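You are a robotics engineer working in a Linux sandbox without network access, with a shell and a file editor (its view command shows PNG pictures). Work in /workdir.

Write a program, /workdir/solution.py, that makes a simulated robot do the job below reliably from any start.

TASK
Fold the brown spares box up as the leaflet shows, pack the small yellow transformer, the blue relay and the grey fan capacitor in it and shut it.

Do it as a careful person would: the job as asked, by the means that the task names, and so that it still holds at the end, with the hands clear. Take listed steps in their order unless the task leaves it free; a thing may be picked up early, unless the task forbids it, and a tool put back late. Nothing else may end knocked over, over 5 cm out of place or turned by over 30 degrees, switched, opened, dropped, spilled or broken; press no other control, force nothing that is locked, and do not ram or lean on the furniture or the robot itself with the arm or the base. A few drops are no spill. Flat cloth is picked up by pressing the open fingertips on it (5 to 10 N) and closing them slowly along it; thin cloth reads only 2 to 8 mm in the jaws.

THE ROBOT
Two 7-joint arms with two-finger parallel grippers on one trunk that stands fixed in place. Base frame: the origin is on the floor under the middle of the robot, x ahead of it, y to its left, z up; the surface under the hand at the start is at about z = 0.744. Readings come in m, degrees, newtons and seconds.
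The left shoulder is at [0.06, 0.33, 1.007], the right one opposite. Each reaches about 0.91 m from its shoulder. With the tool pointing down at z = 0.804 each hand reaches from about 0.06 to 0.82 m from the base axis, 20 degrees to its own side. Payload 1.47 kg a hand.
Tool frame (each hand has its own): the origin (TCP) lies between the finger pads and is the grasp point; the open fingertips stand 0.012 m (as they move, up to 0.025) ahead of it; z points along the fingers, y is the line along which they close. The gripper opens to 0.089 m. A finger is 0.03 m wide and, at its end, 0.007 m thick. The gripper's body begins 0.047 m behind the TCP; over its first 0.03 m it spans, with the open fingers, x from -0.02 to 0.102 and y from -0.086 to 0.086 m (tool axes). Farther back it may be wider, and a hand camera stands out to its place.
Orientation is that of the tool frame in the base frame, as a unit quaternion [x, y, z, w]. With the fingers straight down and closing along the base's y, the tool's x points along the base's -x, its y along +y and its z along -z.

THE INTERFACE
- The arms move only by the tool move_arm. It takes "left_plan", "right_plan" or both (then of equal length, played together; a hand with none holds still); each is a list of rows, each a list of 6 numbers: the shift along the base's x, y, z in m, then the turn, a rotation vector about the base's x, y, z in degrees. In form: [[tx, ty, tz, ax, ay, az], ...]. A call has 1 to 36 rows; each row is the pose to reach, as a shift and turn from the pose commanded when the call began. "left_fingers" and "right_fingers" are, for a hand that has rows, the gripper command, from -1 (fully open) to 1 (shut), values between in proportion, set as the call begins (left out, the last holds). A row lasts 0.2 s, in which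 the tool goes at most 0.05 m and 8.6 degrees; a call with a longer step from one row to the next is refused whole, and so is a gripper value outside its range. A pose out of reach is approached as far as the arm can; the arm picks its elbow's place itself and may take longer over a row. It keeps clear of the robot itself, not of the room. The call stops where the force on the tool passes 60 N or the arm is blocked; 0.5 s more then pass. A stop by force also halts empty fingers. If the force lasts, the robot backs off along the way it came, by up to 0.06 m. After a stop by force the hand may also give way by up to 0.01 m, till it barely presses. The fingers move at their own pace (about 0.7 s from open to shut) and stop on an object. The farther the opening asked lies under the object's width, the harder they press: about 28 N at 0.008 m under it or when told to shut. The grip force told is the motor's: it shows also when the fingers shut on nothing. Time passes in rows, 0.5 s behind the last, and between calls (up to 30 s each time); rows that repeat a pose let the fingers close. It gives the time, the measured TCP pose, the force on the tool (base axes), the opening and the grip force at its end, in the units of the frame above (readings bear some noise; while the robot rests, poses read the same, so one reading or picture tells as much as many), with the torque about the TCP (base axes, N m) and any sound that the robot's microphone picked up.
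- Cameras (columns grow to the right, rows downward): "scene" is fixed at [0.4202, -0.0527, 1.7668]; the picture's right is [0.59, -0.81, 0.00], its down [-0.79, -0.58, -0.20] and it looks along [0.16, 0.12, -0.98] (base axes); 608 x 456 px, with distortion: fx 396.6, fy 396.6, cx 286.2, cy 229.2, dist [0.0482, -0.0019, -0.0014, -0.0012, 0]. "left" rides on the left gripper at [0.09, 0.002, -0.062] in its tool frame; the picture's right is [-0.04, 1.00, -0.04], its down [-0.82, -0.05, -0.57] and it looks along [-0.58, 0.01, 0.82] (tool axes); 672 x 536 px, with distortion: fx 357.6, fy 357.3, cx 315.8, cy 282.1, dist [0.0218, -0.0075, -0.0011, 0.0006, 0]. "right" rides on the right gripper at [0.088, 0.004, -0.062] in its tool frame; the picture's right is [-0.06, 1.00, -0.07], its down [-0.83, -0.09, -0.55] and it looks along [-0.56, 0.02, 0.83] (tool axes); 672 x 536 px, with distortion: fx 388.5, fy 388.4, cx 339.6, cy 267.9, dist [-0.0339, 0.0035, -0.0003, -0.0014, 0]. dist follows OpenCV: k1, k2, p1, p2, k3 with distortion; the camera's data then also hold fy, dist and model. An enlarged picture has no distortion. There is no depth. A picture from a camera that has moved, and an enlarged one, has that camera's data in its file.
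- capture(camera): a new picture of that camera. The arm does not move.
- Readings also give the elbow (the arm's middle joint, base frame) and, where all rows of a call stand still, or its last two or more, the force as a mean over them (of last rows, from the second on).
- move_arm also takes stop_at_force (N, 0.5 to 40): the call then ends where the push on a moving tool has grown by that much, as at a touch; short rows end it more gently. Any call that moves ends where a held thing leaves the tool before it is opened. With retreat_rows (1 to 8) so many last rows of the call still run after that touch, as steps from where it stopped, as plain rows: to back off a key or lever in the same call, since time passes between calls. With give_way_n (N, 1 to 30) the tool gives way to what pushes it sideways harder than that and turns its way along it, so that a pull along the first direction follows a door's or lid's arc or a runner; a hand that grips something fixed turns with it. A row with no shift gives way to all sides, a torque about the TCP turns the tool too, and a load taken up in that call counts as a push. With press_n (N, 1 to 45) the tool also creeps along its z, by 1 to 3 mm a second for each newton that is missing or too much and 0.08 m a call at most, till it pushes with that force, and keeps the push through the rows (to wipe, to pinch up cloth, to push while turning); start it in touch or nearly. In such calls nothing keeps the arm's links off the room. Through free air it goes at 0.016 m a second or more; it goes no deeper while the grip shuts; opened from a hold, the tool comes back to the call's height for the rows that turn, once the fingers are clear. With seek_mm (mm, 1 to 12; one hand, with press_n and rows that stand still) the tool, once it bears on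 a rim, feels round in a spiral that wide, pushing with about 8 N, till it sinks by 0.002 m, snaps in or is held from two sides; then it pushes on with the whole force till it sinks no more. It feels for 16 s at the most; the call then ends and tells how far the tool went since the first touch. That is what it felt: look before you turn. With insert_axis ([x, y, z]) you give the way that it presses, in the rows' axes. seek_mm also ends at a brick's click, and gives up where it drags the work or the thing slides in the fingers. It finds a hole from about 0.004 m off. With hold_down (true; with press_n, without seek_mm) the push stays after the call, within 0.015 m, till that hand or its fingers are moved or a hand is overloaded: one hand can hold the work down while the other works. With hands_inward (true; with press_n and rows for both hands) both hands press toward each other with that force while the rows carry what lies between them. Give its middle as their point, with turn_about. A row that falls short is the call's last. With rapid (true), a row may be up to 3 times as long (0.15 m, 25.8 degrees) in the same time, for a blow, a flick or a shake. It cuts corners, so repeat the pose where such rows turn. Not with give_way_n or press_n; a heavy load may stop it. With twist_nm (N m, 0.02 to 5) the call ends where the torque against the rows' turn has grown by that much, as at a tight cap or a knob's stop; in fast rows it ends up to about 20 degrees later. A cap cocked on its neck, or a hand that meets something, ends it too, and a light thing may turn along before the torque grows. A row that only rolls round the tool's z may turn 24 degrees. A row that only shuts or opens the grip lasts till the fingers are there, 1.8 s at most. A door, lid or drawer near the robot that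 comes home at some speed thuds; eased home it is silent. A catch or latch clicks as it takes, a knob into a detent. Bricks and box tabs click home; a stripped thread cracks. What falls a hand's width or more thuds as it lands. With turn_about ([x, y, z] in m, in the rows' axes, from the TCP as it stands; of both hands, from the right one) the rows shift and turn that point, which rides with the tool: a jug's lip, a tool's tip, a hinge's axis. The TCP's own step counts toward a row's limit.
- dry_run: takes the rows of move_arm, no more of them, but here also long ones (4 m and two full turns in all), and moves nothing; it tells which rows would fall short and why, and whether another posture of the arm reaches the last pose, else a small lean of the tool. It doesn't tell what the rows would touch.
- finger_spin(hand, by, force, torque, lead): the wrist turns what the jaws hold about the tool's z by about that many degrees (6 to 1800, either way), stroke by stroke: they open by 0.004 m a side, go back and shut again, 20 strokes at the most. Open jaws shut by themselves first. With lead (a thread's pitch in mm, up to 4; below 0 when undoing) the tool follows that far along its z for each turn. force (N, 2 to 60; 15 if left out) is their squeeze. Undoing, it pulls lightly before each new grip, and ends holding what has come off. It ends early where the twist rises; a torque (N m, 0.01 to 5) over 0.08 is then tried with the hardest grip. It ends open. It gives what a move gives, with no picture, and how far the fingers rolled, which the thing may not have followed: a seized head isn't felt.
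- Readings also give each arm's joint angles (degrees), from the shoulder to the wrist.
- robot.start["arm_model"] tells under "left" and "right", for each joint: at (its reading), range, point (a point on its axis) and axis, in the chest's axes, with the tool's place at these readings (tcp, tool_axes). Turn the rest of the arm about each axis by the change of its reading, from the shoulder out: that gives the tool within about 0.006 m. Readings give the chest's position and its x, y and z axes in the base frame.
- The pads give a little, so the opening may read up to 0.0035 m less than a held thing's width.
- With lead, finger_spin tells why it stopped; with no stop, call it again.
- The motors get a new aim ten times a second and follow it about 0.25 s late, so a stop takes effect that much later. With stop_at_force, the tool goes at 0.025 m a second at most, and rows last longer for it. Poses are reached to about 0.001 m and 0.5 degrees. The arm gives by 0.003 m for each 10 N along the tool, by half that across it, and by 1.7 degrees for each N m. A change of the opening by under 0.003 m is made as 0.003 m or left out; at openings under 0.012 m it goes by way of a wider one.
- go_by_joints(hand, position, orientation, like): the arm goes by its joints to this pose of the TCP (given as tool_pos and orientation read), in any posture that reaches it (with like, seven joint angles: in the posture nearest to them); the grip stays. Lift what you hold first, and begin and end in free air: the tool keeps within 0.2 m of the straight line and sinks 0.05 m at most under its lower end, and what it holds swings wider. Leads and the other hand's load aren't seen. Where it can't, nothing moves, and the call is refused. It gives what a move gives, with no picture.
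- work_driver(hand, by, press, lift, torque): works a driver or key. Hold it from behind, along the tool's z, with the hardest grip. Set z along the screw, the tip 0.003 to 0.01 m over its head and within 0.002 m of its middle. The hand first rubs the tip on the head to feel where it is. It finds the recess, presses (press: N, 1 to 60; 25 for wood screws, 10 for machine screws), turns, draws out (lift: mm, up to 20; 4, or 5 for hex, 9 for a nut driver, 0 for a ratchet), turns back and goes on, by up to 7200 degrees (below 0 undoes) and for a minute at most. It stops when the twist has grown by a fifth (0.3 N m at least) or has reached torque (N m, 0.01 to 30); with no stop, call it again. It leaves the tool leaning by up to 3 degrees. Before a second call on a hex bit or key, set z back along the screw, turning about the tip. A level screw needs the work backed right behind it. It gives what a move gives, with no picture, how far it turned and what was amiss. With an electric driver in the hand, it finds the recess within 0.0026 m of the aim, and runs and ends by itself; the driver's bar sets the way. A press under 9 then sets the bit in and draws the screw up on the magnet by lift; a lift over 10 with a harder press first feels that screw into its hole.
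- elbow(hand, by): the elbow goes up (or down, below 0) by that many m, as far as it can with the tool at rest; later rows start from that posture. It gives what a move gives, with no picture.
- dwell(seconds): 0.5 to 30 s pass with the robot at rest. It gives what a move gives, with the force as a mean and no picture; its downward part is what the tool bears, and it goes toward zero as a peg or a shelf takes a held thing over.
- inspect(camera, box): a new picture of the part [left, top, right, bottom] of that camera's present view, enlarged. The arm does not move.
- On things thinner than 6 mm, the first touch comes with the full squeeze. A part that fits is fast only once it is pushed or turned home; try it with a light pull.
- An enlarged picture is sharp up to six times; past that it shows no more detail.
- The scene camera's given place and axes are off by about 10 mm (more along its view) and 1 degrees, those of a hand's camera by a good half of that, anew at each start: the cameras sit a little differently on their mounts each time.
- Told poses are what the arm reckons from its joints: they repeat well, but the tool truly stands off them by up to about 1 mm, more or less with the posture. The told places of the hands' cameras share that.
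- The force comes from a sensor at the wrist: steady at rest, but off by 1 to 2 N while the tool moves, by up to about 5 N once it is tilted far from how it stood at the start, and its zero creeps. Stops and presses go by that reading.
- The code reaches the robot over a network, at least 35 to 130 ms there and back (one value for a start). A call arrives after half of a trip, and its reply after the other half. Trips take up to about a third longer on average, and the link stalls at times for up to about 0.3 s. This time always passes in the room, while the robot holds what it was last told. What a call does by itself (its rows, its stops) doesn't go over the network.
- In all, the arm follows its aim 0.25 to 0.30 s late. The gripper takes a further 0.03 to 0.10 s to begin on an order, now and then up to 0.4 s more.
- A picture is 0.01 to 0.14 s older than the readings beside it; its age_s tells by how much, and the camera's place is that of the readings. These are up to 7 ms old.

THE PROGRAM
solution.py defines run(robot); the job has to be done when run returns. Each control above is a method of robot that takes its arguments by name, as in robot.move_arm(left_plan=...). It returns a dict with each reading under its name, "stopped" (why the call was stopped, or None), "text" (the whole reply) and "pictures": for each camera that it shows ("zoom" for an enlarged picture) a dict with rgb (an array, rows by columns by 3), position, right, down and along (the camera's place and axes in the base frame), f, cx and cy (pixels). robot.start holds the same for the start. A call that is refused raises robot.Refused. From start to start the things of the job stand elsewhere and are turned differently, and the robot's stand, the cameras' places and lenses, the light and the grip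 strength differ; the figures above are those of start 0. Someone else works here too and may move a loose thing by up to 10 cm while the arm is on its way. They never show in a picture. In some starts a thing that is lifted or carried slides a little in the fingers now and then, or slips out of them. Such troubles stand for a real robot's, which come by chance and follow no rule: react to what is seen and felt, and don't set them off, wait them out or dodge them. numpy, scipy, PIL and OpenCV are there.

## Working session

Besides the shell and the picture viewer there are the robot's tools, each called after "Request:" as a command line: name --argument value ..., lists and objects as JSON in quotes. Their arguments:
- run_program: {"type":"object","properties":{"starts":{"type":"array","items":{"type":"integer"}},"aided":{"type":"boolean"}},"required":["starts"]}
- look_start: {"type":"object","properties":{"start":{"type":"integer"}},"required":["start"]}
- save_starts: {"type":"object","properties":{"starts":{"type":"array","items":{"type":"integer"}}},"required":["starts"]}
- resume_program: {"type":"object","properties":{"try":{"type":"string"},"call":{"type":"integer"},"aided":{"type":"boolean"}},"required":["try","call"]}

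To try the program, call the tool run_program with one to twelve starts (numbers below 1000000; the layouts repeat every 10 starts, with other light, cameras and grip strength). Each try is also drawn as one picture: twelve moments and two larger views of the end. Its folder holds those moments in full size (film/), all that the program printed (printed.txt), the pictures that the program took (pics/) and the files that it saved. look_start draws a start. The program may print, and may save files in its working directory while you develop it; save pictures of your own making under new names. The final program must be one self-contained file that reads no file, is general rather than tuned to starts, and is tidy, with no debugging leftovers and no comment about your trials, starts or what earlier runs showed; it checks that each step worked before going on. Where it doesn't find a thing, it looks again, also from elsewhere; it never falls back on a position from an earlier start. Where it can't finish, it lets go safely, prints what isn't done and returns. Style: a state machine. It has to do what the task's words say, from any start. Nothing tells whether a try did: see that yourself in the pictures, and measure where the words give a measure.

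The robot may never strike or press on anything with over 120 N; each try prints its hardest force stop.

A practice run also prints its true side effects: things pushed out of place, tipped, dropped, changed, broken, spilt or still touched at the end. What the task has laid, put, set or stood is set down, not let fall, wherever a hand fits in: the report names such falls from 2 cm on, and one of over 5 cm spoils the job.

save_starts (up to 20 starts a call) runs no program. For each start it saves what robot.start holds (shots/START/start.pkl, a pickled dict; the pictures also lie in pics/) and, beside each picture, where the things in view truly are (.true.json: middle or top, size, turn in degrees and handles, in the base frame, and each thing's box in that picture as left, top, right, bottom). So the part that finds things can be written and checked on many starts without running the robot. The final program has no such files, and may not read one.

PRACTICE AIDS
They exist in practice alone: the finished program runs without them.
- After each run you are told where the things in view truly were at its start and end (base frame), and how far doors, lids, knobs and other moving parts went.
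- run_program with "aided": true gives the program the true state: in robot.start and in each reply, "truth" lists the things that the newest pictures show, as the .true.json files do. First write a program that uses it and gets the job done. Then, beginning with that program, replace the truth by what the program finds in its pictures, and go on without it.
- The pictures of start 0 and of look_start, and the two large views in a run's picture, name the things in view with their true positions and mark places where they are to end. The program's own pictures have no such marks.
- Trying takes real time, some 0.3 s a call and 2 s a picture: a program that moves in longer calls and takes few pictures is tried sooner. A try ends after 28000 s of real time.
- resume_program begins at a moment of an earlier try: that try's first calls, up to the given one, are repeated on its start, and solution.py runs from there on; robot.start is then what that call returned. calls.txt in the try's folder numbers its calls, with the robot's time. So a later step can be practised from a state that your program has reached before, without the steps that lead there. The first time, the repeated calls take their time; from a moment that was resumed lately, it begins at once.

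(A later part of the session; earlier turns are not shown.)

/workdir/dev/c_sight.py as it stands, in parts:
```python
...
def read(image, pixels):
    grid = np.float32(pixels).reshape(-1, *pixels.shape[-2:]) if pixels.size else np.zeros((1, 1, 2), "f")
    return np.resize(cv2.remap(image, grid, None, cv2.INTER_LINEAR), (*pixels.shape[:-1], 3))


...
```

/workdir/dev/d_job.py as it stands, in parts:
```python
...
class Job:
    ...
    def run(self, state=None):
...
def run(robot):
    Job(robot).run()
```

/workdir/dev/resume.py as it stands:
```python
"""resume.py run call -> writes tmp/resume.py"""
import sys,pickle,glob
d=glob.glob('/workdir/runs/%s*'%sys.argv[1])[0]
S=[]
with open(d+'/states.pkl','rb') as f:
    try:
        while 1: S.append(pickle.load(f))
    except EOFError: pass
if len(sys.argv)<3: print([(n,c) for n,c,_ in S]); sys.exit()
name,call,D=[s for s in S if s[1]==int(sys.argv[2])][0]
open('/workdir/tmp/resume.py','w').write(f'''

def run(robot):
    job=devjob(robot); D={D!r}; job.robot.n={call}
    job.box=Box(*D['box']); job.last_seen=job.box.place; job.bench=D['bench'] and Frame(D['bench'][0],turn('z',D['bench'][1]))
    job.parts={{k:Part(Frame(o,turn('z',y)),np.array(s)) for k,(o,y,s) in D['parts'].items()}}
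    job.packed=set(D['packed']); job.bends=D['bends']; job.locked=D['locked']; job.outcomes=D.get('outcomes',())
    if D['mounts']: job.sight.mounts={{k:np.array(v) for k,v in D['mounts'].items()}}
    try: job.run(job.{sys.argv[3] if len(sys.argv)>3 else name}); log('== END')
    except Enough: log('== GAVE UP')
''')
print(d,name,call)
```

```bash
cd /workdir && sed -n 420,830p solution.py
```

```text
    points: np.ndarray
    outward: np.ndarray
    tangents: np.ndarray
    creased: np.ndarray
    lines: np.ndarray


def panel_rim(name):
    outline = PANELS[name].outline
    points, outward, lines = [], [], []
    for a, b in zip(outline, np.roll(outline, -1, axis=0)):
        normal = (b - a)[::-1] * (1, -1) / np.linalg.norm(b - a)
        normal *= np.sign(normal @ (a - outline.mean(axis=0)))
        lines.append((*normal, normal @ a))
        count = round(np.linalg.norm(b - a) / 0.004)
        points += [(*(a + (b - a) * (i + 0.5) / count), 0) for i in range(count)]
        outward += [(*normal, 0)] * count
    points, outward = np.array(points), np.array(outward)
    own = np.ones(len(points), bool)
    for child in PANELS.values():
        if child.parent == name:
            own &= np.abs(Frame(child.crease, child.heading).local(points)[:, 1]) > 0.001
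    points, outward = points[own], outward[own]
    return Rim(points, outward, np.cross(UP, outward), np.abs(points[:, 1]) < 1e-6, np.array(lines))


RIMS = {name: panel_rim(name) for name in PANELS}


def box_edges(box, eye):
    """The points of the box's outlines and folds that show from `eye`: panel -> (points, tangents)."""
    edges = {}
    for name, rim in RIMS.items():
        fold = box.fold(name)
        face, parent_face = (np.sign(box.panel(n).local(eye)[2]) for n in (name, PANELS[name].parent or name))
        cut_shows = ((box.panel(name).local(eye) - rim.points) * rim.outward).sum(axis=1) > 0
        offset = np.where(cut_shows, -face, face)[:, None] * UP
        offset[rim.creased] = turn("x", -fold / 2)[:, 2] * (face if face == parent_face else -np.sign(fold))
        keep = ~rim.creased | (abs(fold) > 35)
        edges[name] = (rim.points + offset * CARD / 2)[keep], rim.tangents[keep]
    points, _ = in_room(box, edges)
    shows = np.ones(len(points), bool)
    for name, rim in RIMS.items():
        start, end = box.panel(name).local(points), box.panel(name).local(eye)
        share = start[:, 2:] / (start[:, 2:] - end[2])
        hit = (start + share * (end - start))[:, :2]
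        inside = (hit @ rim.lines[:, :2].T < rim.lines[:, 2]).all(axis=1)
        shows &= ~(inside & (share[:, 0] > 0) & (share[:, 0] < 1))
    ends = np.cumsum([len(p) for p, _ in edges.values()])
    return {name: (p[keep], t[keep]) for (name, (p, t)), keep in zip(edges.items(), np.split(shows, ends))}


def in_room(box, edges):
    return (np.vstack([box.panel(name).point(points) for name, (points, _) in edges.items()]),
            np.vstack([tangents @ box.panel(name).axes.T for name, (_, tangents) in edges.items()]))


NEARBY, ANYWHERE = (0.11, 0.11, 32), (0.18, 0.25, 180)  # how far the box is looked for: x, y, yaw


class Sight:
    """Finds the box, the table's edge and the parts."""

    DOUBT = 0.25
    # The usual size of each part's body, and the least and the most (light, warm, green) of its top.
    LOOKS = {"capacitor": ((0.028, 0.047, 0.020), (0.05, -0.2, -0.2), (1.2, 0.28, 0.22)),
             "relay": ((0.035, 0.028, 0.021), (-1, -3, -0.5), (1.2, -0.25, 0.5)),
             "transformer": ((0.041, 0.0355, 0.019), (-1, 0.45, 0.2), (1.2, 3, 2))}

    def __init__(self, robot):
        self.robot = robot
        self.mounts = {hand: np.zeros(6) for hand in HANDS}  # corrections of the told cameras: m, degrees

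    def shoot(self, hand):
        return View(self.robot.capture(camera=hand)["pictures"][hand], hand, self.mounts)

    @staticmethod
    def outline(box, view):
        return in_room(box, box_edges(box, view.camera.origin))

    def score(self, box, views, blur):
        return sum(view.support(*self.outline(box, view), blur, self.DOUBT) for view in views)

    def agreement(self, box, views):
        """The share of the box's edges that the pictures bear out."""
        found = np.concatenate([view.match(*view.trace(*self.outline(box, view))[:2], 1, self.DOUBT) for view in views])
        return np.sum(found > 0) / max(np.count_nonzero(found), 100)

    def locate(self, box, views, reach):
        """Looks for the box, folded as it is, within `reach` (x, y, yaw) of its place."""
        outlines = [self.outline(box, view) for view in views]
        outlines = [(box.frame.local(p) + box.table * UP, t @ box.frame.axes) for p, t in outlines]

        def score(places, blur):
            return sum(view.support(placed(places, p[::3]), placed(places, t[::3], False), blur)
                       for view, (p, t) in zip(views, outlines))

        step = 0.011, 0.011, 4
        return box.at(search(score, grid(box.place, reach, step), step, (6, 3, 1.5))[0])

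    def fit(self, box, views, creases, spans, cameras=False):
        """Pulls the box's edges onto the picture's, which are looked for `spans` pixels around."""
        def unpack(x):
            self.mounts.update(left=x[4:10], right=x[10:16])
            return Box(x[:3], x[3], {**box.angle, **dict(zip(creases, x[16:]))})

        first = np.r_[box.place, box.table, self.mounts["left"], self.mounts["right"], [box.angle[c] for c in creases]]
        leeway = np.r_[0.02, 0.02, 10, 0, np.tile(np.repeat([0.006, 0.7], 3), 2) * cameras, [2] * len(creases)]
        knobs = np.diag(leeway)[leeway > 0]
        change = np.zeros(len(knobs))
        for span in spans:
            now = unpack(first + change @ knobs)
            marks = []
            for view in views:
                edges = box_edges(now, view.camera.origin)
                pixels, normals, scale = view.trace(*in_room(now, edges))
                steps = np.linspace(-span, span, 41)
                across = pixels[:, None] + steps[:, None] * normals[:, None]
                strength = sum(view.match(across + side * normals[:, None, ::-1] * (1, -1), normals[:, None])
                               for side in (-3, -1.5, 0, 1.5, 3)) / 5
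                strength *= 1 - 0.6 * (steps / span) ** 2
                weight = np.clip(strength.max(axis=1) - 0.15, 0, 1) * np.minimum(scale, 1)
                marks.append((view, edges, pixels + steps[strength.argmax(axis=1), None] * normals, normals, weight))

            def misses(change):
                trial = unpack(first + change @ knobs)
                return np.concatenate([((view.project(in_room(trial, edges)[0]) - found) * normals).sum(axis=1)
                                       for view, edges, found, normals, _ in marks])

            miss = misses(change)
            slope = np.array([misses(change + nudge) - miss for nudge in 0.01 * np.eye(len(knobs))]).T / 0.01
            step = np.zeros(len(knobs))
            for _ in range(4):
                weight = np.concatenate([mark[-1] for mark in marks]) / (1 + (3 * (miss + slope @ step) / span) ** 2) / span
                step = -np.linalg.solve(slope.T * weight @ slope + np.eye(len(knobs)), slope.T * weight @ miss + change)
            change += step
        return unpack(first + change @ knobs)

    def calibrate(self, views, box):
        """Corrects the cameras' mounts, so that all views of the flat blank agree."""
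        self.mounts.update({hand: np.zeros(6) for hand in HANDS})
        box = self.fit(box, views, (), (14, 12, 9, 6, 4, 3, 2), cameras=True)
        if self.agreement(box, views) < 0.6:
            raise Trouble("the blank is not to be seen")
        return box

    def measure(self, box, views, creases):
        """Finds the creases' angles, one after the other. In doubt, they are as expected."""
        for name in creases:
            def merit(angle):
                return self.score(box.bent({name: angle}), views, 1.5) - min(abs(angle - box.angle[name]), 8)

            lowest, highest = -75 if "ear" in name else 0, 150 if name == "inner" else 114
            box = box.bent({name: max((box.angle[name], *sweep(lowest, highest, 2.5)), key=merit)})
        return self.fit(box, views, creases, (4, 3, 2))

    def track(self, box, views, outcomes=(), reach=NEARBY):
        """The box near its last place, folded as before or about as in one of the outcomes; else None."""
        creases = list(outcomes[0]) if outcomes else []
        found = []
        for outcome in (*outcomes, {}):
            guess = box.bent(outcome)
            places = [guess] + [self.locate(guess, views, r) for r in ((0.03, 0.03, 8), reach)]
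            best = max((self.fit(place, views, (), (4, 3)) for place in places), key=lambda b: self.score(b, views, 1))
            best = self.measure(best, views, creases)
            surprise = sum(min(abs(best.angle[name] - guess.angle[name]), 8) for name in creases)
            found.append((self.score(best, views, 1.5) - surprise, best))
        _, best = max(found, key=lambda pair: pair[0])
        return best if self.agreement(best, views) > 0.42 else None

    @staticmethod
    def find_bench(views, box):
        """The frame on the table's front edge, straight ahead of the robot."""
        line = grid((0, 0.1, box.table), (0, 0.5, 0), (1, 0.005, 1))

        def score(lines, blur):
            places = np.insert(lines, 1, 0, axis=1)
            points, tangents = placed(places, line), placed(places, 0 * line + (0, 1, 0), False)
            beside_blank = (np.abs(box.frame.local(points)[..., :2] - (0, 0.063)) > (0.14, 0.25)).any(axis=-1)
            return sum(view.support(points, tangents * beside_blank[..., None], blur) for view in views)

        step = 0.005, 1
        (x, yaw), support = search(score, grid((0.45, 0), (0.13, 12), step), step, (3, 1.5, 0.7))
        if support < 40:
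            raise Trouble("the table's edge is not to be seen")
        return Frame((x, 0, box.table), turn("z", yaw))

    def find_part(self, name, views, bench):
        """Fits a level rectangle, the part's top, to the edges round every spot of its colour."""
        usual, least, most = self.LOOKS[name]
        side = grid((0.5, 0, 1), (0, 0.4, 0), (1, 0.133, 1))
        rim = np.vstack([side @ turn("z", a).T for a in (0, 90, 180, 270)])
        tangents = np.repeat([turn("z", a)[:, 1] for a in (0, 90, 180, 270)], len(side), axis=0)

        def score(guesses, blur):
            places, sizes = guesses[:, :3], guesses[:, 3:]
            edges = placed(places, rim * sizes[:, None] + bench.origin * UP), placed(places, tangents, False)
            found = np.mean([view.match(*view.trace(*edges)[:2], blur) for view in views], axis=0)
            sides = found.reshape(len(guesses), 4, -1).mean(axis=2)
            return sides.mean(axis=1) + sides.min(axis=1) - (((sizes - size) / 0.013) ** 2).sum(axis=1)

        part, to_beat = None, 0.55
        for face, handicap in enumerate((0, 0.12, 0.12)):
            size = np.roll(usual, face)
            spots = bench.point(grid((0.21, -0.07, size[2]), (0.21, 0.55, 0), (0.005, 0.005, 1)))
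            for view in views:
                colour = read(view.colour, view.project(spots))
                spots = spots[((least < colour) & (colour < most)).all(axis=1)]
            if len(spots):
                guesses = np.array([(x, y, yaw, *size) for x, y, _ in spots for yaw in range(0, 180, 15)])
                best, quality = search(score, guesses, (0.004, 0.004, 12, 0.005, 0.005, 0.004), (3, 2, 1.4, 1, 0.7, 0.7))
                if quality - handicap > to_beat:
                    to_beat = quality - handicap
                    part = Part(Frame((*best[:2], bench.origin[2]), turn("z", best[2])), best[3:])
        return part


# ---------------------------------------------------------------- the job

ROUGH_TABLE = 0.744
LOOKOUTS = [(0.6, y, 0) for y in (0.18, 0.03, 0.3, -0.15)]

# Places of the box (x, y, yaw), reckoned from the table's front edge.
OVER_EDGE = (-0.01, 0.10, -90)
SIDEWAYS = (0.07, 0.08, 0)
PACKING = (0.11, 0.01, 0)
WING_PLACE = {"left": (0.13, 0.10, 72), "right": (0.09, 0.07, -90)}
WING_SWING = {"left": 72, "right": 30}
PARKING = [(x, y) for x in (0.09, 0.17) for y in (-0.44, -0.365, -0.29)]
CLEAR_OF_BOX = -0.26
BEFORE_BOX = (0.03, -0.2, 0)
TOO_TALL = 0.033
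BERTH = {"capacitor": (0.036, 0.005), "relay": (-0.034, 0.032), "transformer": (-0.034, -0.021)}

# On the flat blank: its middle, the best place for a pin, and for each direction of a push
# the hand that gives it and the distance of the pushed edge from the middle.
MIDDLE = np.array([0.0, 0.055])
PIN = np.array([0.0, 0.135])
SHOVES = {-90: ("left", 0.2505), 180: ("left", 0.135), 0: ("left", 0.135), 90: ("right", 0.235)}
LEVERS = np.array([(0.0827, -0.157), (0.1335, -0.093)])  # edges to turn it by: inner wall, else front ear
PIN_CREEP = 1.0  # degrees of a turn that are lost as the card creeps under the pin

# Least angles at which the creases have to rest for the next step to work.
SIDE_UP, FRONT_EAR_IN, BACK_EAR_IN, WALL_RAISED, WING_IN, FLAP_IN = 85, 84, 88, 28, 91, 35
SET = 0.65  # share of a further bend that a crease keeps
HOLD = 4  # seconds for a crease to take its set
VISITS = 14


class Job:
    def __init__(self, robot):
        self.robot = robot
        self.arms = Arms(robot)
        self.sight = Sight(robot)
        self.lookouts = cycle(LOOKOUTS)
        self.levers = LEVERS
        self.box = None
        self.last_seen = None
        self.outcomes = ()
        self.bench = None
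        self.parts = {}
        self.packed = set()
        self.bends = {}
        self.loaded = False
        self.locked = False

    # -- looking

    def view_pose(self, hand, target, aside, height):
        x, y = np.clip(target[0] - 0.04, 0.46, 0.6), -SIDE[hand] * aside
        lean = np.clip(np.degrees(np.arctan2(x + 0.04 - target[0], height + 0.1)) - 25, -45, 0)
        return np.array([x, target[1] + y, self.box.table + height]), attitude(0, lean, np.clip(70 * y, -11, 11))

    def hover(self, hands, target, aside, height=0.24):
        self.arms.move({hand: [self.view_pose(hand, target, aside, height)] for hand in hands},
                       jaws=dict.fromkeys(hands, 0.0))
        for hand in hands:
            self.arms.straighten(hand)

    def make_room(self, hand):
        self.hover([hand], self.bench.point((0.11, 0.09, 0)), 0.38)

    def expect(self, *outcomes):
        """Names the angles at which the coming step may leave its creases; the next look measures them."""
        self.outcomes = outcomes

    def sighting(self, place, aside=0.16, height=0.24, reach=NEARBY):
        """The box as both hands see it near a place, or None. With the tray finished, the lid matters more."""
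        guess = self.box.at(place)
        self.hover(HANDS, guess.frame.point((0, 0.05 if self.locked else 0, 0)), aside, height)
        return self.sight.track(guess, [self.sight.shoot(hand) for hand in HANDS], self.outcomes, reach)

    def look(self):
        """Finds the box anew: where it should be, else round where it was last seen, else further off."""
        wider = [self.last_seen, self.on_bench(0.08, 0.2, 0), self.on_bench(0.08, -0.05, 0)]
        for place, *how in [(self.box.place,)] + [(place, 0.19, 0.32, ANYWHERE) for place in wider]:
            box = self.sighting(place, *how)
            if box and (how or np.hypot(*(box.place - place)[:2]) > 0.06):
                box = self.sighting(box.place, 0.14, 0.26)
            if box:
                self.box, self.last_seen, self.outcomes = box, box.place, ()
                return
        raise Trouble("the box is not to be seen")

    def on_bench(self, x, y, yaw):
        return np.r_[self.bench.point((x, y, 0))[:2], self.bench.yaw + yaw]

    def lies_at(self, place, within=0.009):
        off = self.box.place - self.on_bench(*place)
        return abs(off[0]) < within and abs(off[1]) < 3 * within and abs(wrapped(off[2])) < 500 * within

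    # -- holding and sliding the box

    def hold(self, hand, x, y, att, force=15):
        """Holds the base down with shut fingers."""
        def at(*heights):
            return [self.box.frame.touch((x, y, z), att, DOWN) for z in heights]

        self.arms.go(hand, at(0.13, 0.06), jaw=0.0)
        self.arms.approach(hand, at(0.012))
        self.arms.go(hand, at(0.007, CARD + 0.0005))
        self.arms.go(hand, at(CARD + 0.0005) * 5, press_n=force, hold_down=True, insert_axis=DOWN.tolist())
        before = self.box.place
        self.box = self.sight.track(self.box, [self.sight.shoot(OTHER[hand])]) or self.box
        if np.hypot(*(self.box.place - before)[:2]) > 0.012:
            raise Trouble("the box moved before it was held")

    def release(self, hand):
        arms = self.arms
        arms.go(hand, [moved(arms.aim[hand], 0.02 * UP)] * 2, step=0.008)
        arms.aim[hand] = arms.pose(hand)
        arms.shift(hand, 0.09 * UP)

    def touch_down(self, hand, pose):
        """Lowers the shut fingers from above. Tells whether they met something near the pose."""
        self.arms.go(hand, [moved(pose, -0.09 * pose[1][:, 2]), moved(pose, -0.04 * pose[1][:, 2])], jaw=0.0)
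        self.arms.approach(hand, [moved(pose, 0.006 * UP)])
        return self.arms.feel(hand, moved(pose, 0.005 * DOWN), 0.001)

    def edge_pusher(self, hand, spot, heading):
        """Sets the shut fingers down beside the blank, narrow side first: the broad side would climb it.

        Gives their pose against the edge as the box goes along. Far out they lean, off the table they sink.
        """
        push, camera = turn("z", heading)[:, 0], 180 if heading > 0 else 0
        height = 0.0

        def pose(gap=0.0):
            tips = self.box.frame.point((*spot, 0) - FINGERTIP[0] * push)
            behind, far = self.bench.local(tips)[0], np.hypot(*(tips - SHOULDER[hand])[:2])
            lean = np.interp(behind, [0, 0.1], [0, 13]) + np.interp(far, [0.71, 0.81], [0, 20])
            att = turn("z", heading) @ attitude(camera, lean)
            z = height - np.interp(behind, [-0.035, -0.02], [0.005, 0])
            return self.box.frame.touch((*spot, z) - gap * push, att, push)

        if self.touch_down(hand, pose(0.008)):
            height = self.arms.pose(hand)[0][2] - pose(0.008)[0][2]
        if height > 0.002:
            raise Trouble("the fingers did not come down beside the card")
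        height += 0.0004
        self.arms.go(hand, [pose(0.008)])
        return pose

    def shove(self, by):
        """Pushes the blank at one edge, through its middle, as nearly along `by` as that edge allows."""
        x, y, _ = by @ self.box.frame.axes
        wanted = np.degrees(np.arctan2(y, x))
        heading = min(SHOVES, key=lambda h: abs(wrapped(wanted - h)))
        hand, distance = SHOVES[heading]
        slant = np.radians(np.clip(wrapped(wanted - heading), -12, 12))
        way = turn("z", heading + np.degrees(slant))[:, 0]
        self.make_room(OTHER[hand])
        pose = self.edge_pusher(hand, MIDDLE - way[:2] * distance / np.cos(slant), heading)
        poses, start = [], self.box.place
        for gone in sweep(0, way @ (x, y, 0), 0.01):
            self.box = self.box.at(start + gone * self.box.frame.axes @ way)
            poses.append(pose())
        self.arms.go(hand, poses)
        self.arms.go(hand, [pose(0.006)])
        self.arms.retreat(hand, 0.1 * UP)

    def pivot(self, pin, angle):
        """Pins the blank down with one hand while the other pushes its front end round."""
        arms, box, pusher = self.arms, self.box, "right" if angle < 0 else "left"
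        holder, s = OTHER[pusher], SIDE[pusher]
        centre = box.frame.point((*pin, CARD))
        try:
            pose = self.edge_pusher(pusher, self.levers[0] * (s, 1), 90 + 90 * s)
        except Trouble:
            self.levers = self.levers[::-1]
            raise
        if not self.touch_down(holder, box.frame.tool((*pin, CARD), attitude(90))):
            raise Trouble("the fingers did not meet the card")
        p, r = moved(arms.aim[holder], 0.002 * DOWN)
        ways = {holder: [(p, r)], pusher: [pose(0.004)]}
        for a in sweep(0, angle - s * PIN_CREEP, 2.5):
            self.box = box.at((*(centre + turn("z", a) @ (box.frame.origin - centre))[:2], box.place[2] + a))
            ways[holder].append((centre + turn("z", a) @ (p - centre), turn("z", a) @ r))
            ways[pusher].append(pose(-0.002))
        arms.move(ways)
        arms.go(pusher, [pose(0.006), moved(pose(0.006), 0.1 * UP)])
        self.release(holder)

    def slide_tray(self, place):
        """Slides the box along by its upright left side."""
        def pose(box):
            return box.bent({"left side": 90}).panel("left side").tool((0, 0.026, 0), EDGE_ON, CARD)

        start, change = self.box.place, self.on_bench(*place) - self.box.place
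        self.make_room("right")
        self.arms.go("left", [moved(pose(self.box), z * UP) for z in (0.1, 0.045)], jaw=0.04)
```

```bash
cd /workdir && sed -n 830,1130p solution.py
```

```text
        self.arms.go("left", [moved(pose(self.box), z * UP) for z in (0.1, 0.045)], jaw=0.04)
        self.arms.approach("left", [pose(self.box)])
        self.grip_card("left")
        way = [self.box.at(start + change * (t * t, t, t)) for t in np.linspace(0, 1, 16)]
        self.arms.go("left", [pose(box) for box in way], step=0.015, angle=4)
        self.box = way[-1]
        self.arms.let_go("left", 0.03, 0.08)

    # -- folding the tray

    def overbend(self, crease, first, wanted, most):
        """How far to bend a crease: further each time, by what it has sprung back too much."""
        more = (wanted - self.box.angle[crease]) / SET
        self.bends[crease] = min(most, self.bends[crease] + min(more, 15)) if crease in self.bends else first
        return self.bends[crease]

    def fold_side(self, hand):
        """Lifts the overhanging side from below and bends it over the base."""
        s, name = SIDE[hand], hand + " side"
        self.hold(OTHER[hand], -s * 0.01, 0.04, attitude(90, -s * 8))
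        self.expect({name: 91, hand + " front ear": -38, hand + " back ear": -38})
        bend = self.overbend(name, 172, 93, 184)
        box, att = self.box, attitude(90 + 90 * s, s * 55)

        def pose(angle):
            spot, push = box.bent({name: angle}).outside(name, s * 0.045, np.interp(angle, [-10, 30], [0.043, 0.038]))
            return box.frame.touch(spot, att, push)

        def beside(x, z):
            return box.frame.touch((s * x, -0.045, z), att, UP)

        self.arms.go(hand, [beside(0.17, 0.1), beside(0.17, -0.006), beside(0.15, -0.008), beside(0.135, -0.008)])
        self.arms.go(hand, [pose(a) for a in sweep(-10, bend, 6)])
        self.robot.dwell(seconds=HOLD)
        self.arms.go(hand, [pose(a) for a in sweep(bend, 50, 12)] + [beside(0.17, 0.1)])
        self.release(OTHER[hand])

    def fold_ears(self, hand, names):
        """Sweeps the ears in. That pushes their side outward, so it is set upright again."""
        s, side = SIDE[hand], hand + " side"
        self.hold(OTHER[hand], -s * 0.03, 0.035, attitude(90, -s * 14), 12)
        self.expect({name: 92 if "back" in name else 89 for name in names})
        box, att = self.box.bent({side: 90}), attitude(90 - 90 * s, s * 8)

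        def pose(name, angle):
            height = np.copysign(0.022, PANELS[name].outline[0, 0])
            spot, push = box.bent({name: angle}).outside(name, height, 0.038)
            return box.frame.bear(spot, att, push)

        def beside(x, z):
            return box.frame.touch((s * x, 0, z), att, (-s, 0, 0))

        for name in names:
            first = min(box.angle[name] - 22, 30)
            bend = self.overbend(name, 162 if "back" in name else 158, 94, 176)
            self.arms.go(hand, [moved(pose(name, first), 0.07 * UP), moved(pose(name, first), 0.035 * UP)])
            self.arms.approach(hand, [pose(name, first)])
            self.arms.go(hand, [pose(name, a) for a in sweep(first, bend, 10)])
            self.robot.dwell(seconds=HOLD)
            self.arms.go(hand, [pose(name, a) for a in sweep(bend, 55, 15)] + [moved(pose(name, 55), 0.07 * UP)])
        self.arms.go(hand, [beside(0.125, 0.09), beside(0.125, 0.035), beside(0.1, 0.035)])
        self.arms.go(hand, [beside(0.08, 0.035)], step=0.003, stop_at_force=3)
        self.arms.go(hand, [beside(0.11, 0.035), beside(0.11, 0.1)])
        self.release(OTHER[hand])

    def raise_front(self):
        """Lifts the overhanging front wall by its end."""
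        self.hold("left", 0.0, 0.035, attitude(90, -8))
        self.expect({"front": 47})
        box, att = self.box, attitude(180, 60)

        def pose(angle, x=0.075):
            spot, _ = box.bent({"front": angle}).outside("front", -x, 0.036)
            return box.frame.touch(spot + 0.007 * DOWN, att, (0, 0.5, 1))

        above = box.frame.tool((0.14, -0.125, 0.1), att)
        self.arms.go("right", [above, pose(-15, 0.13), pose(-15)])
        self.arms.go("right", [pose(a) for a in sweep(-15, 96, 7)])
        self.robot.dwell(seconds=HOLD)
        self.arms.go("right", [pose(a) for a in sweep(92, 25, 12)] + [pose(25, 0.13), above])
        self.release("left")

    def on_inner_wall(self, front, curl, reach):
        return self.box.bent({"front": front, "inner": curl}).outside("inner", 0, reach)

    def start_curl(self):
        """Stands the front wall against the ears and bends the inner wall level over them."""
        def pose(front, curl, back=0.0, up=0.0):
            point, push = self.on_inner_wall(front, curl, 0.03)
            return self.box.frame.touch(point + [0, -back, up], attitude(0, 0, -55 + curl / 3), push)

        self.hold("left", 0, 0.048, attitude(90, 0, 18))
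        self.expect({"front": 52, "inner": 41})
        self.arms.go("right", [pose(25, 0, 0.035, 0.09), pose(25, 0, 0.035), pose(25, 0)])
        way = [pose(a, np.interp(a, [50, 90], [0, 50])) for a in sweep(25, 90, 6)]
        way += [pose(90, curl) for curl in sweep(55, 92, 6)]
        self.arms.go("right", way)
        self.robot.dwell(seconds=HOLD)
        self.arms.go("right", way[:4:-2] + [pose(45, 30, 0.025), pose(45, 30, 0.04, 0.06)])
        self.release("left")

    def roll_front(self):
        """Curls the inner wall down over the ears and squeezes it against the front wall."""
        def jaw(curl):
            return 0.0095 + 0.066 * np.cos(np.radians(max(curl, 90) / 2))

        def wrap(front, curl, back=0.0):
            point, push = self.on_inner_wall(front, curl, 0.033)
            att = attitude(0, 0, -min(45, 180 - front - curl / 2))
            return self.box.frame.tool(point - back * push, att, jaw(curl), finger=-1)

        def squeeze(gap, lean):
            return self.box.frame.tool((0, -HALF_Y - CARD / 2, 0.012), attitude(0, 0, lean), gap, finger=1)

        arms, first = self.arms, (self.box.angle["front"] - 7, self.box.angle["inner"] - 12)
        upright = 90, max(65, first[1])
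        self.hold("left", 0, 0.048, attitude(90, 0, 18))
        self.expect({"front": 90, "inner": 179}, {"front": 52, "inner": 105})
        arms.go("right", [moved(wrap(*first, 0.035), 0.06 * UP), wrap(*first, 0.035)], jaw=jaw(first[1]))
        arms.go("right", [wrap(*a) for a in np.linspace(first, upright, 10)], step=0.01)
        for curl in sweep(upright[1], 135, 15):
            arms.go("right", [wrap(90, curl + 15)] * 3, jaw=jaw(curl), step=0.004, angle=4)
        # The tabs scrape over the base. Rocking the shut jaws outward draws the inner wall up off it.
        gap = 0.024
        for _ in range(6):
            arms.go("right", [squeeze(gap, 0)] * 3, jaw=gap + 0.006, angle=4)
            arms.set_jaw("right", 0)
            arms.go("right", [squeeze(0.016, -12)] * 3 + [squeeze(0.0095, 0)] * 3, angle=2)
            gap = arms.opening("right")
            if gap < 0.011:
                break
        self.release("left")
        self.robot.dwell(seconds=HOLD)
        squeezed = 0.006 < arms.opening("right") < 0.011
        arms.let_go("right", 0.06, 0.07)
        if not squeezed:
            raise Trouble("the inner wall did not come down against the front wall")

    def lock_tabs(self):
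        """Presses the rolled wall down over each tab, so that it clicks into its slot."""
        pressed = []
        for x in (-0.047, 0.047):
            top = self.box.frame.tool((x, -0.070, WALL_HEIGHT), UPRIGHT)
            self.arms.go("right", [moved(top, 0.04 * UP), moved(top, 0.01 * UP)], step=0.025)
            pressed.append(self.arms.go("right", [moved(top, 0.016 * DOWN)], step=0.002, stop_at_force=14))
            self.arms.go("right", [moved(top, 0.04 * UP)])
        self.locked = all(pressed)

    def raise_back(self):
        """Lifts the back wall and the lid by the overhanging wing."""
        self.hold("right", 0.0, -0.005, attitude(0, 0, -8))
        self.expect({"back": 41})
        box, att = self.box, turn("z", 20) @ attitude(0, -8, 55)

        def pose(angle, out=0.0):
            spot, push = box.bent({"back": angle}).outside("lid", -0.106, 0.108)
            return box.frame.touch(spot + out * np.array([-0.35, 1, 0]), att, push)

        self.arms.go("left", [moved(pose(-4, 0.035), 0.1 * UP), moved(pose(-4, 0.035), 0.03 * UP)])
        self.arms.approach("left", [pose(-4, 0.035), pose(-4)])
        self.arms.go("left", [pose(a) for a in sweep(-4, 97, 4)])
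        self.robot.dwell(seconds=HOLD)
        self.arms.go("left", [pose(a) for a in sweep(97, 30, 6)] + [pose(30, 0.1), moved(pose(30, 0.1), 0.14 * UP)])
        self.release("right")

    # -- folding the lid's panels

    def lid_grip(self, back=82, lid=8, depth=0.02):
        panel = self.box.bent({"back": back, "lid": lid}).panel("lid")
        return panel.tool((0, LID_LENGTH - depth, 0), EDGE_ON, CARD)

    def grip_card(self, hand):
        self.arms.set_jaw(hand, 0)
        if not 0.001 < self.arms.opening(hand) < 0.006:
            raise Trouble(f"the {hand} hand did not get hold of the card")

    def lid_way(self):
        """Poses of the hand that holds the lid, from where the lid rests to upright."""
        return [self.lid_grip(*a) for a in np.linspace((self.box.angle["back"], self.box.angle["lid"]), (82, 8), 9)]

    def take_lid(self):
        rest = self.box.angle["back"], self.box.angle["lid"]
        self.make_room("right")
        outside = self.lid_grip(*rest, -0.06)
        self.arms.go("left", [moved(outside, 0.06 * UP), outside], jaw=0.05)
        self.arms.approach("left", [self.lid_grip(*rest)])
        self.grip_card("left")
        self.arms.go("left", self.lid_way())

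    def carry(self, place):
        """Slides the box along by its lid. The yaw is there to suit the wrists, so it is the robot's own."""
        way = []
        for between in np.linspace(self.box.place, self.on_bench(*place) - (0, 0, self.bench.yaw), 16):
            self.box = self.box.at(between)
            way.append(self.lid_grip())
        self.arms.go("left", way, step=0.02, angle=6)

    def fold_wing(self, side):
        """Breaks the crease by turning the gripped wing, then pinches the wing towards the lid."""
        arms, s, name, swing = self.arms, SIDE[side], side + " wing", WING_SWING[side]
        gap = CARD + 0.0395 * np.sin(np.radians(self.overbend(name, 166, 97, 176)))
        self.carry(WING_PLACE[side])
        upright = self.box.bent({"back": 82, "lid": 8})
        crease = upright.bent({name: 0}).panel(name).child((-s * 0.082, 0, 0), np.eye(3))
        att = EDGE_ON @ turn("z", 90 + 90 * s)
        held = arms.aim["left"]
        grip, away = (crease.tool((0, y, 0), att, CARD) for y in (0.01, 0.065))

        def about(pose, angle):
            return crease.origin + turn("z", angle) @ (pose[0] - crease.origin), turn("z", angle) @ pose[1]

        def twist(pose, first, last):
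            shares = sweep(first, last, 0.07)
            arms.move({"left": [about(held, s * swing * t) for t in shares],
                       "right": [about(pose, s * (swing - 95) * t) for t in shares]})

        def pad(angle, reach=0.03):
            return crease.tool(turn("x", angle) @ (0, reach, -CARD / 2), att, 0.04, finger=-s)

        arms.go("right", [away], jaw=0.04)
        arms.approach("right", [grip])
        self.grip_card("right")
        twist(grip, 0, 1)
        self.robot.dwell(seconds=HOLD)
        twist(grip, 1, 0.55)
        arms.let_go("right", 0.04, 0.055)
        twist(away, 0.55, 0)
        arms.go("right", [pad(25, 0.05)] + [pad(a) for a in sweep(35, 135, 8)] + [pad(140, 0.033)])
        arms.set_jaw("right", 0.022)
        arms.go("right", [crease.tool((0, -0.04, (gap - CARD) / 2), att, gap)])
        arms.set_jaw("right", gap)
        self.robot.dwell(seconds=HOLD)
        arms.let_go("right", JAW_MAX, 0.09)
        self.make_room("right")

    def fold_flap(self):
        """Creases the flap no further than needed: its spring is what keeps the lid shut."""
        def pose(angle, reach=0.01):
            return self.box.bent({"flap": angle}).panel("flap").tool((-0.02, reach, 0), EDGE_ON, CARD)

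        now = self.box.angle["flap"]
        self.make_room("right")
        self.arms.go("left", [moved(pose(now, 0.06), 0.06 * UP), pose(now, 0.06)], jaw=0.05)
        self.arms.approach("left", [pose(now)])
        self.grip_card("left")
        self.expect({"flap": 55})
        self.arms.go("left", [pose(a) for a in sweep(now, 98, 6)])
        self.robot.dwell(seconds=HOLD)
        self.arms.go("left", [pose(a) for a in sweep(98, 55, 6)])
        self.arms.let_go("left", 0.05, 0.08)

    # -- handling the parts

    def find(self, name):
        """Looks for a part where it was last seen, then over the rest of the table, and notes the others."""
        places = [self.bench.point((x, y, 0)) for y in (-0.1, 0.05, -0.36, 0.14) for x in (0.15, 0.29)]
        for place in ([self.parts[name].frame.origin] if name in self.parts else []) + places:
            for _ in range(3):
                views = []
                for aside in (0.1, -0.03):
                    self.arms.go("right", [self.view_pose("right", place, aside, 0.21)], jaw=JAW_MAX)
                    views.append(self.sight.shoot("right"))
                seen = {other: part for other in BERTH if (part := self.sight.find_part(other, views, self.bench))}
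                self.parts.update(seen)
                if name not in seen:
                    break
                if np.linalg.norm(seen[name].frame.origin - place) < 0.05:
                    return seen[name]
                place = seen[name].frame.origin
        self.parts.pop(name, None)
        raise Trouble(f"the {name} is not to be seen")

    def crowding(self, part, points):
        """How many of the points lie in a wall of the tray or in a part other than this one."""
        local = self.box.frame.local(points)
        outside = (np.abs(local[:, :2]) - (HALF_X, HALF_Y)).max(axis=1)
        hit = (-0.011 < outside) & (outside < 0.005) & (local[:, 2] < WALL_HEIGHT) & self.locked
        for other in self.parts.values():
            if other is not part:
                hit |= (np.abs(other.frame.local(points)) < other.size * (0.5, 0.5, 1) + (PINS, 0.003, 0)).all(axis=1)
        return hit.sum()

    def choose_grip(self, part):
        """The most upright and central grip that is in reach and has room for the fingers."""
        grips = []
        for quarter, lean, aside, play in product(range(4), (0, 10, -10, -20, -30, -38, -45), (0, -0.008, 0.008),
                                                  (0.022, 0.012)):
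            heading, width = turn("z", 90 * quarter), part.size[0] + PINS if quarter % 2 else part.size[1]
            tips = heading @ (aside, 0, 0.006 + FINGERTIP[0] * abs(np.sin(np.radians(lean))))
            grip = Grip(tips, heading @ attitude(0, lean), width)
            pose, azimuth = part.frame.tool(*grip), abs(wrapped(part.frame.yaw + 90 * quarter))
            if azimuth < 135 and spare_reach("right", pose) > 0.015:
                cost = abs(lean) + 25 * (quarter % 2) + azimuth / 20 + 1000 * (abs(aside) - play)
                grips.append((cost + 20 * self.crowding(part, Frame(*pose).point(fingers(width + play))), grip, play))
        if not grips:
            raise Trouble("a part lies out of reach")
        return min(grips, key=lambda grip: grip[0])[1:]

    def pick(self, part):
        arms = self.arms
        grip, play = self.choose_grip(part)
```

```bash
cd /workdir && sed -n 1130,1430p solution.py
```

```text
        grip, play = self.choose_grip(part)
        pose = part.frame.tool(*grip)
        arms.straighten("right")
        arms.go("right", [moved(pose, 0.07 * UP - 0.04 * pose[1][:, 2]), moved(pose, 0.055 * UP)], jaw=grip.width + play)
        arms.approach("right", [pose])
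        arms.set_jaw("right", 0)
        if not 0.015 < arms.opening("right") < grip.width + 0.012:
            arms.set_jaw("right", grip.width + play)
            raise Trouble("the fingers did not close on the part")
        self.loaded = True
        return grip

    def transfer(self, name, goal, tilt=0):
        """Carries a part low, rising only near the tray, and sets it down by touch on the frame `goal`.

        With `tilt`, a part that stands on end is leaned past its balance, so that it settles on its side.
        """
        arms, part = self.arms, self.parts[name]
        grip = self.pick(part)
        if (goal.axes @ grip.attitude)[0, 0] < 0:
            goal = goal.child((0, 0, 0), turn("z", 180))
        (start, _), down = arms.aim["right"], goal.tool(*grip)
        way = []
        for share in np.linspace(0, 1, 13):
            spot = start + share * (down[0] - start)
            near = self.locked and np.abs(self.box.frame.local(spot)[:2]).max() < 0.155
            turned = turn("z", (1 - share) * (Frame(*arms.aim["right"]).yaw - Frame(*down).yaw))
            way.append((spot + (0.06 if near else 0.03) * UP, turned @ down[1]))
        down = down[0], down[1] @ turn("y", tilt)
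        arms.go("right", way[:1], step=0.015, carrying=True)
        arms.go("right", way[1:] + [moved(down, 0.03 * UP)], step=0.025, angle=6, carrying=True)
        if not arms.feel("right", moved(down, 0.012 * DOWN), 0.003, carrying=True):
            raise Trouble("the part did not come to rest")
        arms.set_jaw("right", arms.opening("right") + 0.009)
        self.loaded = False
        self.parts[name] = Part(goal, part.size)
        arms.retreat("right", 0.08 * UP)

    def in_box(self, part):
        """Whether the part lies inside, clear of where the wings and the flap will come."""
        corners = part.frame.point([part.size * (i, j, 0) for i in (-0.5, 0.5) for j in (-0.5, 0.5)])
        return np.all(np.abs(self.box.frame.local(corners)[:, :2] - (0, 0.006)) < (0.07, 0.062))

    # -- shutting

    def shut_lid(self):
        """The left hand brings the lid over, then backs the box while the right tucks the flap in.

        The right fingers stand astride the lid's front edge: one bends the flap, one holds the lid down.
        """
        arms, box, jaw, lever = self.arms, self.box, 0.045, 0.024
        back, lid, flap = (box.angle[name] for name in ("back", "lid", "flap"))

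        def front(y, z):
            return box.frame.touch((0, y, z), attitude(0, 0, -58), (0, 1, 0))

        def behind(y, z):
            return box.frame.touch((0, y, z), attitude(0, 0, 40), (0, -1, 0))

        def on_top(z, lean):
            return box.frame.tool((0, -0.03, z), attitude(0, 0, lean), jaw, finger=-1)

        def push(back, lid):
            reach = np.interp(back + lid, [45, 120], [0.125, 0.07])
            spot, way = box.bent({"back": back, "lid": lid}).outside("lid", 0, reach)
            return box.frame.bear(spot, attitude(0, -10, np.interp(back + lid, [35, 90], [65, 58])), way)

        def tuck(lid, flap, more=0.0):
            bent = box.bent({"back": 90, "lid": lid, "flap": flap})
            _, along, across = turn("x", flap) @ (0, lever, 0)
            on_flap, _ = bent.outside("flap", 0, lever)
            on_lid, _ = bent.outside("lid", 0, LID_LENGTH + along - np.sqrt(jaw ** 2 - across ** 2))
            _, y, z = on_lid - on_flap
            return box.frame.tool(on_flap + (0, more, 0), attitude(0, 0, -np.degrees(np.arctan2(z, y))), jaw, finger=1)

        self.expect({"back": 88, "lid": 92, "flap": 87}, {"back": 50, "lid": 44, "flap": 60}, {"back": 45, "lid": 20})
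        arms.go("right", [front(-0.1, 0.13), front(-0.1, 0.042), front(-0.078, 0.042)], step=0.025)
        first = push(back - 13, lid)
        wide = moved(first, box.frame.axes @ (0, 0.03, 0))
        arms.go("left", [moved(wide, 0.13 * UP), wide, first])
        arms.go("left", [push(a, lid) for a in sweep(back - 13, 90, 5)] + [push(90, a) for a in sweep(lid, 62, 5)])
        arms.go("right", [front(-0.13, 0.05), front(-0.13, 0.16)])
        arms.go("right", [moved(tuck(62, flap), 0.06 * UP)], jaw=jaw)
        arms.go("right", [tuck(62, flap + 5)], step=0.015)
        arms.go("left", [behind(0.06, 0.1), behind(0.11, 0.08), behind(0.11, 0.04), behind(0.077, 0.04)], step=0.02)
        arms.go("right", [tuck(*a) for a in np.linspace((62, flap + 5), (66, 96), 8)])
        give = (arms.give("left") - arms.give("right")) @ box.frame.axes[:, 1]
        more = np.clip(give + 0.001, 0.002, 0.007)
        arms.go("right", [tuck(69, 103, more), tuck(73, 103, more), tuck(78, 100, more)], step=0.003)
        blocked = arms.go("right", [on_top(0.072, -19), on_top(WALL_HEIGHT - 0.001, 2)], stop_at_force=10)
        self.robot.dwell(seconds=0.5 if blocked else HOLD)
        arms.go("right", [on_top(0.11, 0), front(-0.11, 0.15)], step=0.008)
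        arms.go("left", [behind(0.13, 0.04), behind(0.17, 0.2)], step=0.01)

    # -- the states

    def survey(self):
        """find the blank and the table"""
        arms = self.arms
        views = []
        if arms.aim["left"][1][0, 0] < 0:
            views = [self.sight.shoot(hand) for hand in HANDS]
            via = {hand: -s * np.copysign(90, arms.reading[hand + "_joint angles"][6]) for hand, s in SIDE.items()}
            arms.move({hand: [(np.array([0.46, -s * 0.24, 1.0]), attitude(a)) for a in (via[hand], 0)]
                       for hand, s in SIDE.items()})
        self.box = Box(next(self.lookouts), ROUGH_TABLE)
        self.hover(HANDS, self.box.place, 0.2)
        views += [self.sight.shoot(hand) for hand in HANDS]
        self.box = self.sight.locate(self.box, views[-2:], ANYWHERE)
        arms.move({"left": [(np.array([0.55, self.box.place[1] + 0.17, 0.96]), attitude(65, -10))],
                   "right": [(np.array([0.55, min(self.box.place[1], 0.2) - 0.2, 0.96]), attitude(-55, -10))]})
        views += [self.sight.shoot(hand) for hand in HANDS]
        self.box = self.sight.calibrate(views, self.box)
        spot = self.box.frame.tool((-0.02, 0.03, CARD), self.box.frame.axes.T @ UPRIGHT)
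        arms.go("left", [moved(spot, 0.08 * UP), moved(spot, 0.02 * UP)])
        if not arms.feel("left", moved(spot, 0.02 * DOWN), 0.002):
            raise Trouble("the fingers did not meet the card")
        table = arms.fingertips("left")[2] - CARD
        arms.shift("left", 0.08 * UP)
        self.box = self.sight.calibrate(views, Box(self.box.place, table))
        self.last_seen, self.bench = self.box.place, self.sight.find_bench(views[-4:], self.box)
        return self.clear

    def clear(self):
        """set the parts aside"""
        self.make_room("left")
        for name in BERTH:
            if name not in self.parts:
                self.find(name)
        sideways = {name: self.bench.local(part.frame.origin)[1] for name, part in self.parts.items()}
        in_the_way = [name for name in BERTH if sideways[name] > CLEAR_OF_BOX]
        if not in_the_way:
            return self.sides
        name = min(in_the_way, key=sideways.get)
        part = self.find(name)
        others = [other.frame.origin for other in self.parts.values() if other is not part]
        spots = [self.bench.point((x, y, 0)) for x, y in PARKING]
        spot = max(spots, key=lambda p: min([0.065] + [np.linalg.norm(p - other) for other in others]))
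        self.transfer(name, Frame(spot, self.bench.axes))
        self.find(name)
        return self.clear

    def to_edge(self):
        """Moves the blank a step towards hanging over the table's edge, front wall first."""
        frame, goal = self.box.frame, self.box.at(self.on_bench(*OVER_EDGE)).frame
        angle, shift = wrapped(goal.yaw - frame.yaw), goal.point((*PIN, 0)) - frame.point((*PIN, 0))
        # The one point of the blank that already lies where it has to end.
        pole = np.linalg.lstsq(np.eye(2) - turn("z", angle)[:2, :2], frame.local(goal.origin)[:2])[0]
        # Pushed along while it points at the back of the table, it would get among the things there.
        points_away = angle < -98
        if points_away and np.hypot(*(frame.point((*LEVERS[0], 0)) - SHOULDER["right"])[:2]) < 0.8:
            self.pivot(PIN, angle + 86)
        elif np.all(np.abs(pole - PIN) < 0.06):
            self.pivot(pole, angle)
        elif abs(angle) > 30:
            self.shove(shift / 2 if points_away else shift)
        else:
            self.pivot(PIN, angle + 45)

    def sides(self):
        """fold the sides up"""
        self.look()
        low = [hand for hand in HANDS if self.box.angle[hand + " side"] < SIDE_UP]
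        if not low:
            return self.ears
        if self.bends or self.lies_at(OVER_EDGE, 0.011):
            self.fold_side(low[0])
        else:
            self.to_edge()
        return self.sides

    def ears(self):
        """fold the ears in"""
        self.look()
        for hand in HANDS:
            wanted = {hand + " front ear": FRONT_EAR_IN, hand + " back ear": BACK_EAR_IN}
            names = [name for name, angle in wanted.items() if self.box.angle[name] < angle]
            if names:
                self.fold_ears(hand, names)
                return self.ears
        return self.front_wall

    def front_wall(self):
        """raise the front wall"""
        self.look()
        if self.box.angle["front"] > WALL_RAISED:
            return self.roll
        self.raise_front()
        return self.front_wall

    def roll(self):
        """roll the inner wall over and lock its tabs"""
        self.look()
        if self.box.angle["front"] > 80 and self.box.angle["inner"] > 165:
            if self.locked:
                return self.back_wall
            self.lock_tabs()
        elif not self.lies_at(SIDEWAYS):
            self.slide_tray(SIDEWAYS)
        elif self.box.angle["inner"] < 25:
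            self.start_curl()
        else:
            self.locked = False
            self.roll_front()
        return self.roll

    def back_wall(self):
        """raise the back wall"""
        self.look()
        if self.box.angle["back"] > WALL_RAISED:
            return self.wings
        if self.bench.local(self.box.panel("lid").point((-0.106, 0.108, 0)))[0] < -0.024:
            self.raise_back()
        else:
            self.slide_tray(SIDEWAYS)
        return self.back_wall

    def wings(self):
        """fold the lid's wings in"""
        self.look()
        flat = [side for side in HANDS[::-1] if self.box.angle[side + " wing"] < WING_IN]
        if not flat:
            return self.flap
        self.take_lid()
        self.expect({"back": 41, **{side + " wing": 96 for side in flat}})
        for side in flat:
            self.fold_wing(side)
        self.carry(PACKING)
        self.arms.go("left", self.lid_way()[::-1])
        self.arms.let_go("left", 0.03, 0.08)
        self.arms.shift("left", 0.06 * UP)
        return self.wings

    def flap(self):
        """fold the lid's flap in"""
        self.look()
        if self.box.angle["flap"] > FLAP_IN:
            return self.pack
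        self.fold_flap()
        return self.flap

    def pack(self):
        """pack the parts"""
        self.look()
        self.make_room("left")
        for name, berth in BERTH.items():
            if not self.in_box(self.find(name)) or name not in self.packed:
                self.packed.discard(name)
                if self.parts[name].size[2] > TOO_TALL:
                    self.transfer(name, self.box.frame.child(BEFORE_BOX, np.eye(3)), tilt=50)
                    self.find(name)
                self.transfer(name, self.box.frame.child((*berth, CARD), np.eye(3)))
                self.packed.add(name)
                return self.pack
        return self.shut

    def shut(self):
        """shut the lid"""
        self.look()
        if self.box.angle["back"] + self.box.angle["lid"] > 176:
            return None
        self.shut_lid()
        return self.shut

    # -- the machine

    def withdraw(self):
        """Sets down what is held, lets go and lifts both hands clear."""
        arms = self.arms
        if self.loaded and arms.reading["right_finger_force"] > 5:
            arms.feel("right", moved(arms.aim["right"], 0.1 * DOWN), 0.004)
        self.loaded = False
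        for hand in HANDS[::-1]:
            if arms.opening(hand) > 0.001:
                arms.set_jaw(hand, min(arms.opening(hand) + 0.02, JAW_MAX))
            if arms.fingertips(hand)[2] < self.box.table + 0.2:
                arms.retreat(hand, -0.07 * arms.aim[hand][1][:, 2])
                arms.retreat(hand, (self.box.table + 0.22 - arms.aim[hand][0][2]) * UP)
            arms.straighten(hand)

    def run(self, state=None):
        steps = [self.survey, self.clear, self.sides, self.ears, self.front_wall, self.roll,
                 self.back_wall, self.wings, self.flap, self.pack, self.shut]
        state, visits = state or steps[0], Counter()
        while state and visits[state] < VISITS:
            visits[state] += 1
            try:
                state = state()
            except (Trouble, self.robot.Refused) as trouble:
                print(f"While trying to {state.__doc__}: {trouble}")
                try:
                    self.withdraw()
                except (Trouble, self.robot.Refused) as trouble:
                    print(f"While withdrawing: {trouble}")
        if state:
            print("Not done: " + "; ".join(step.__doc__ for step in steps[steps.index(state):]))


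def run(robot):
    Job(robot).run()
```

```bash
cd /workdir && grep -n "\.run(" dev/*.py tmp/opt.py tmp/resume.py | head; cat dev/mkr.sh; cat tmp/opt.py; ls runs 2>/dev/null | tail -3; ls
```

```text
dev/d_job.py:795:    Job(robot).run()
dev/r_dev.py:29:    try: devjob(robot).run(); log('== END')
dev/resume.py:19:    try: job.run(job.{sys.argv[3] if len(sys.argv)>3 else name}); log('== END')
tmp/resume.py:9:    try: job.run(job.pack); log('== END')
#!/bin/bash
cd /workdir; dev/mk.sh dev/a_motion.py dev/b_model.py dev/c_sight.py dev/d_job.py dev/dbg.py dev/t_true.py dev/r_real.py dev/r_dev.py "$@"

MAXTROUBLE=8
065_start31
066_start31
066_start41
__pycache__
dev
pics
runs
shots
solution.py
start0
tmp
```

```bash
cd /workdir && python3 - <<'E'
p='dev/d_job.py'; s=open(p).read()
s=s.replace("def run(self, state=None):","def run(self):").replace("state, visits = state or steps[0], Counter()","state, visits = self.survey, Counter()")
open(p,'w').write(s)
p='dev/resume.py'; s=open(p).read()
s=s.replace("try: job.run(job.{sys.argv[3] if len(sys.argv)>3 else name}); log","try: job.survey=job.{sys.argv[3] if len(sys.argv)>3 else name}; job.run(); log")
open(p,'w').write(s)
E
dev/mk.sh dev/a_motion.py dev/b_model.py dev/c_sight.py dev/d_job.py && cp solution.py tmp/final_v1.py && python3 -m pyflakes solution.py 2>&1 | head; tail -22 solution.py
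```

```text
python3.13: No module named pyflakes
            arms.straighten(hand)

    def run(self):
        steps = [self.survey, self.clear, self.sides, self.ears, self.front_wall, self.roll,
                 self.back_wall, self.wings, self.flap, self.pack, self.shut]
        state, visits = self.survey, Counter()
        while state and visits[state] < VISITS:
            visits[state] += 1
            try:
                state = state()
            except (Trouble, self.robot.Refused) as trouble:
                print(f"While trying to {state.__doc__}: {trouble}")
                try:
                    self.withdraw()
                except (Trouble, self.robot.Refused) as trouble:
                    print(f"While withdrawing: {trouble}")
        if state:
            print("Not done: " + "; ".join(step.__doc__ for step in steps[steps.index(state):]))


def run(robot):
    Job(robot).run()
```

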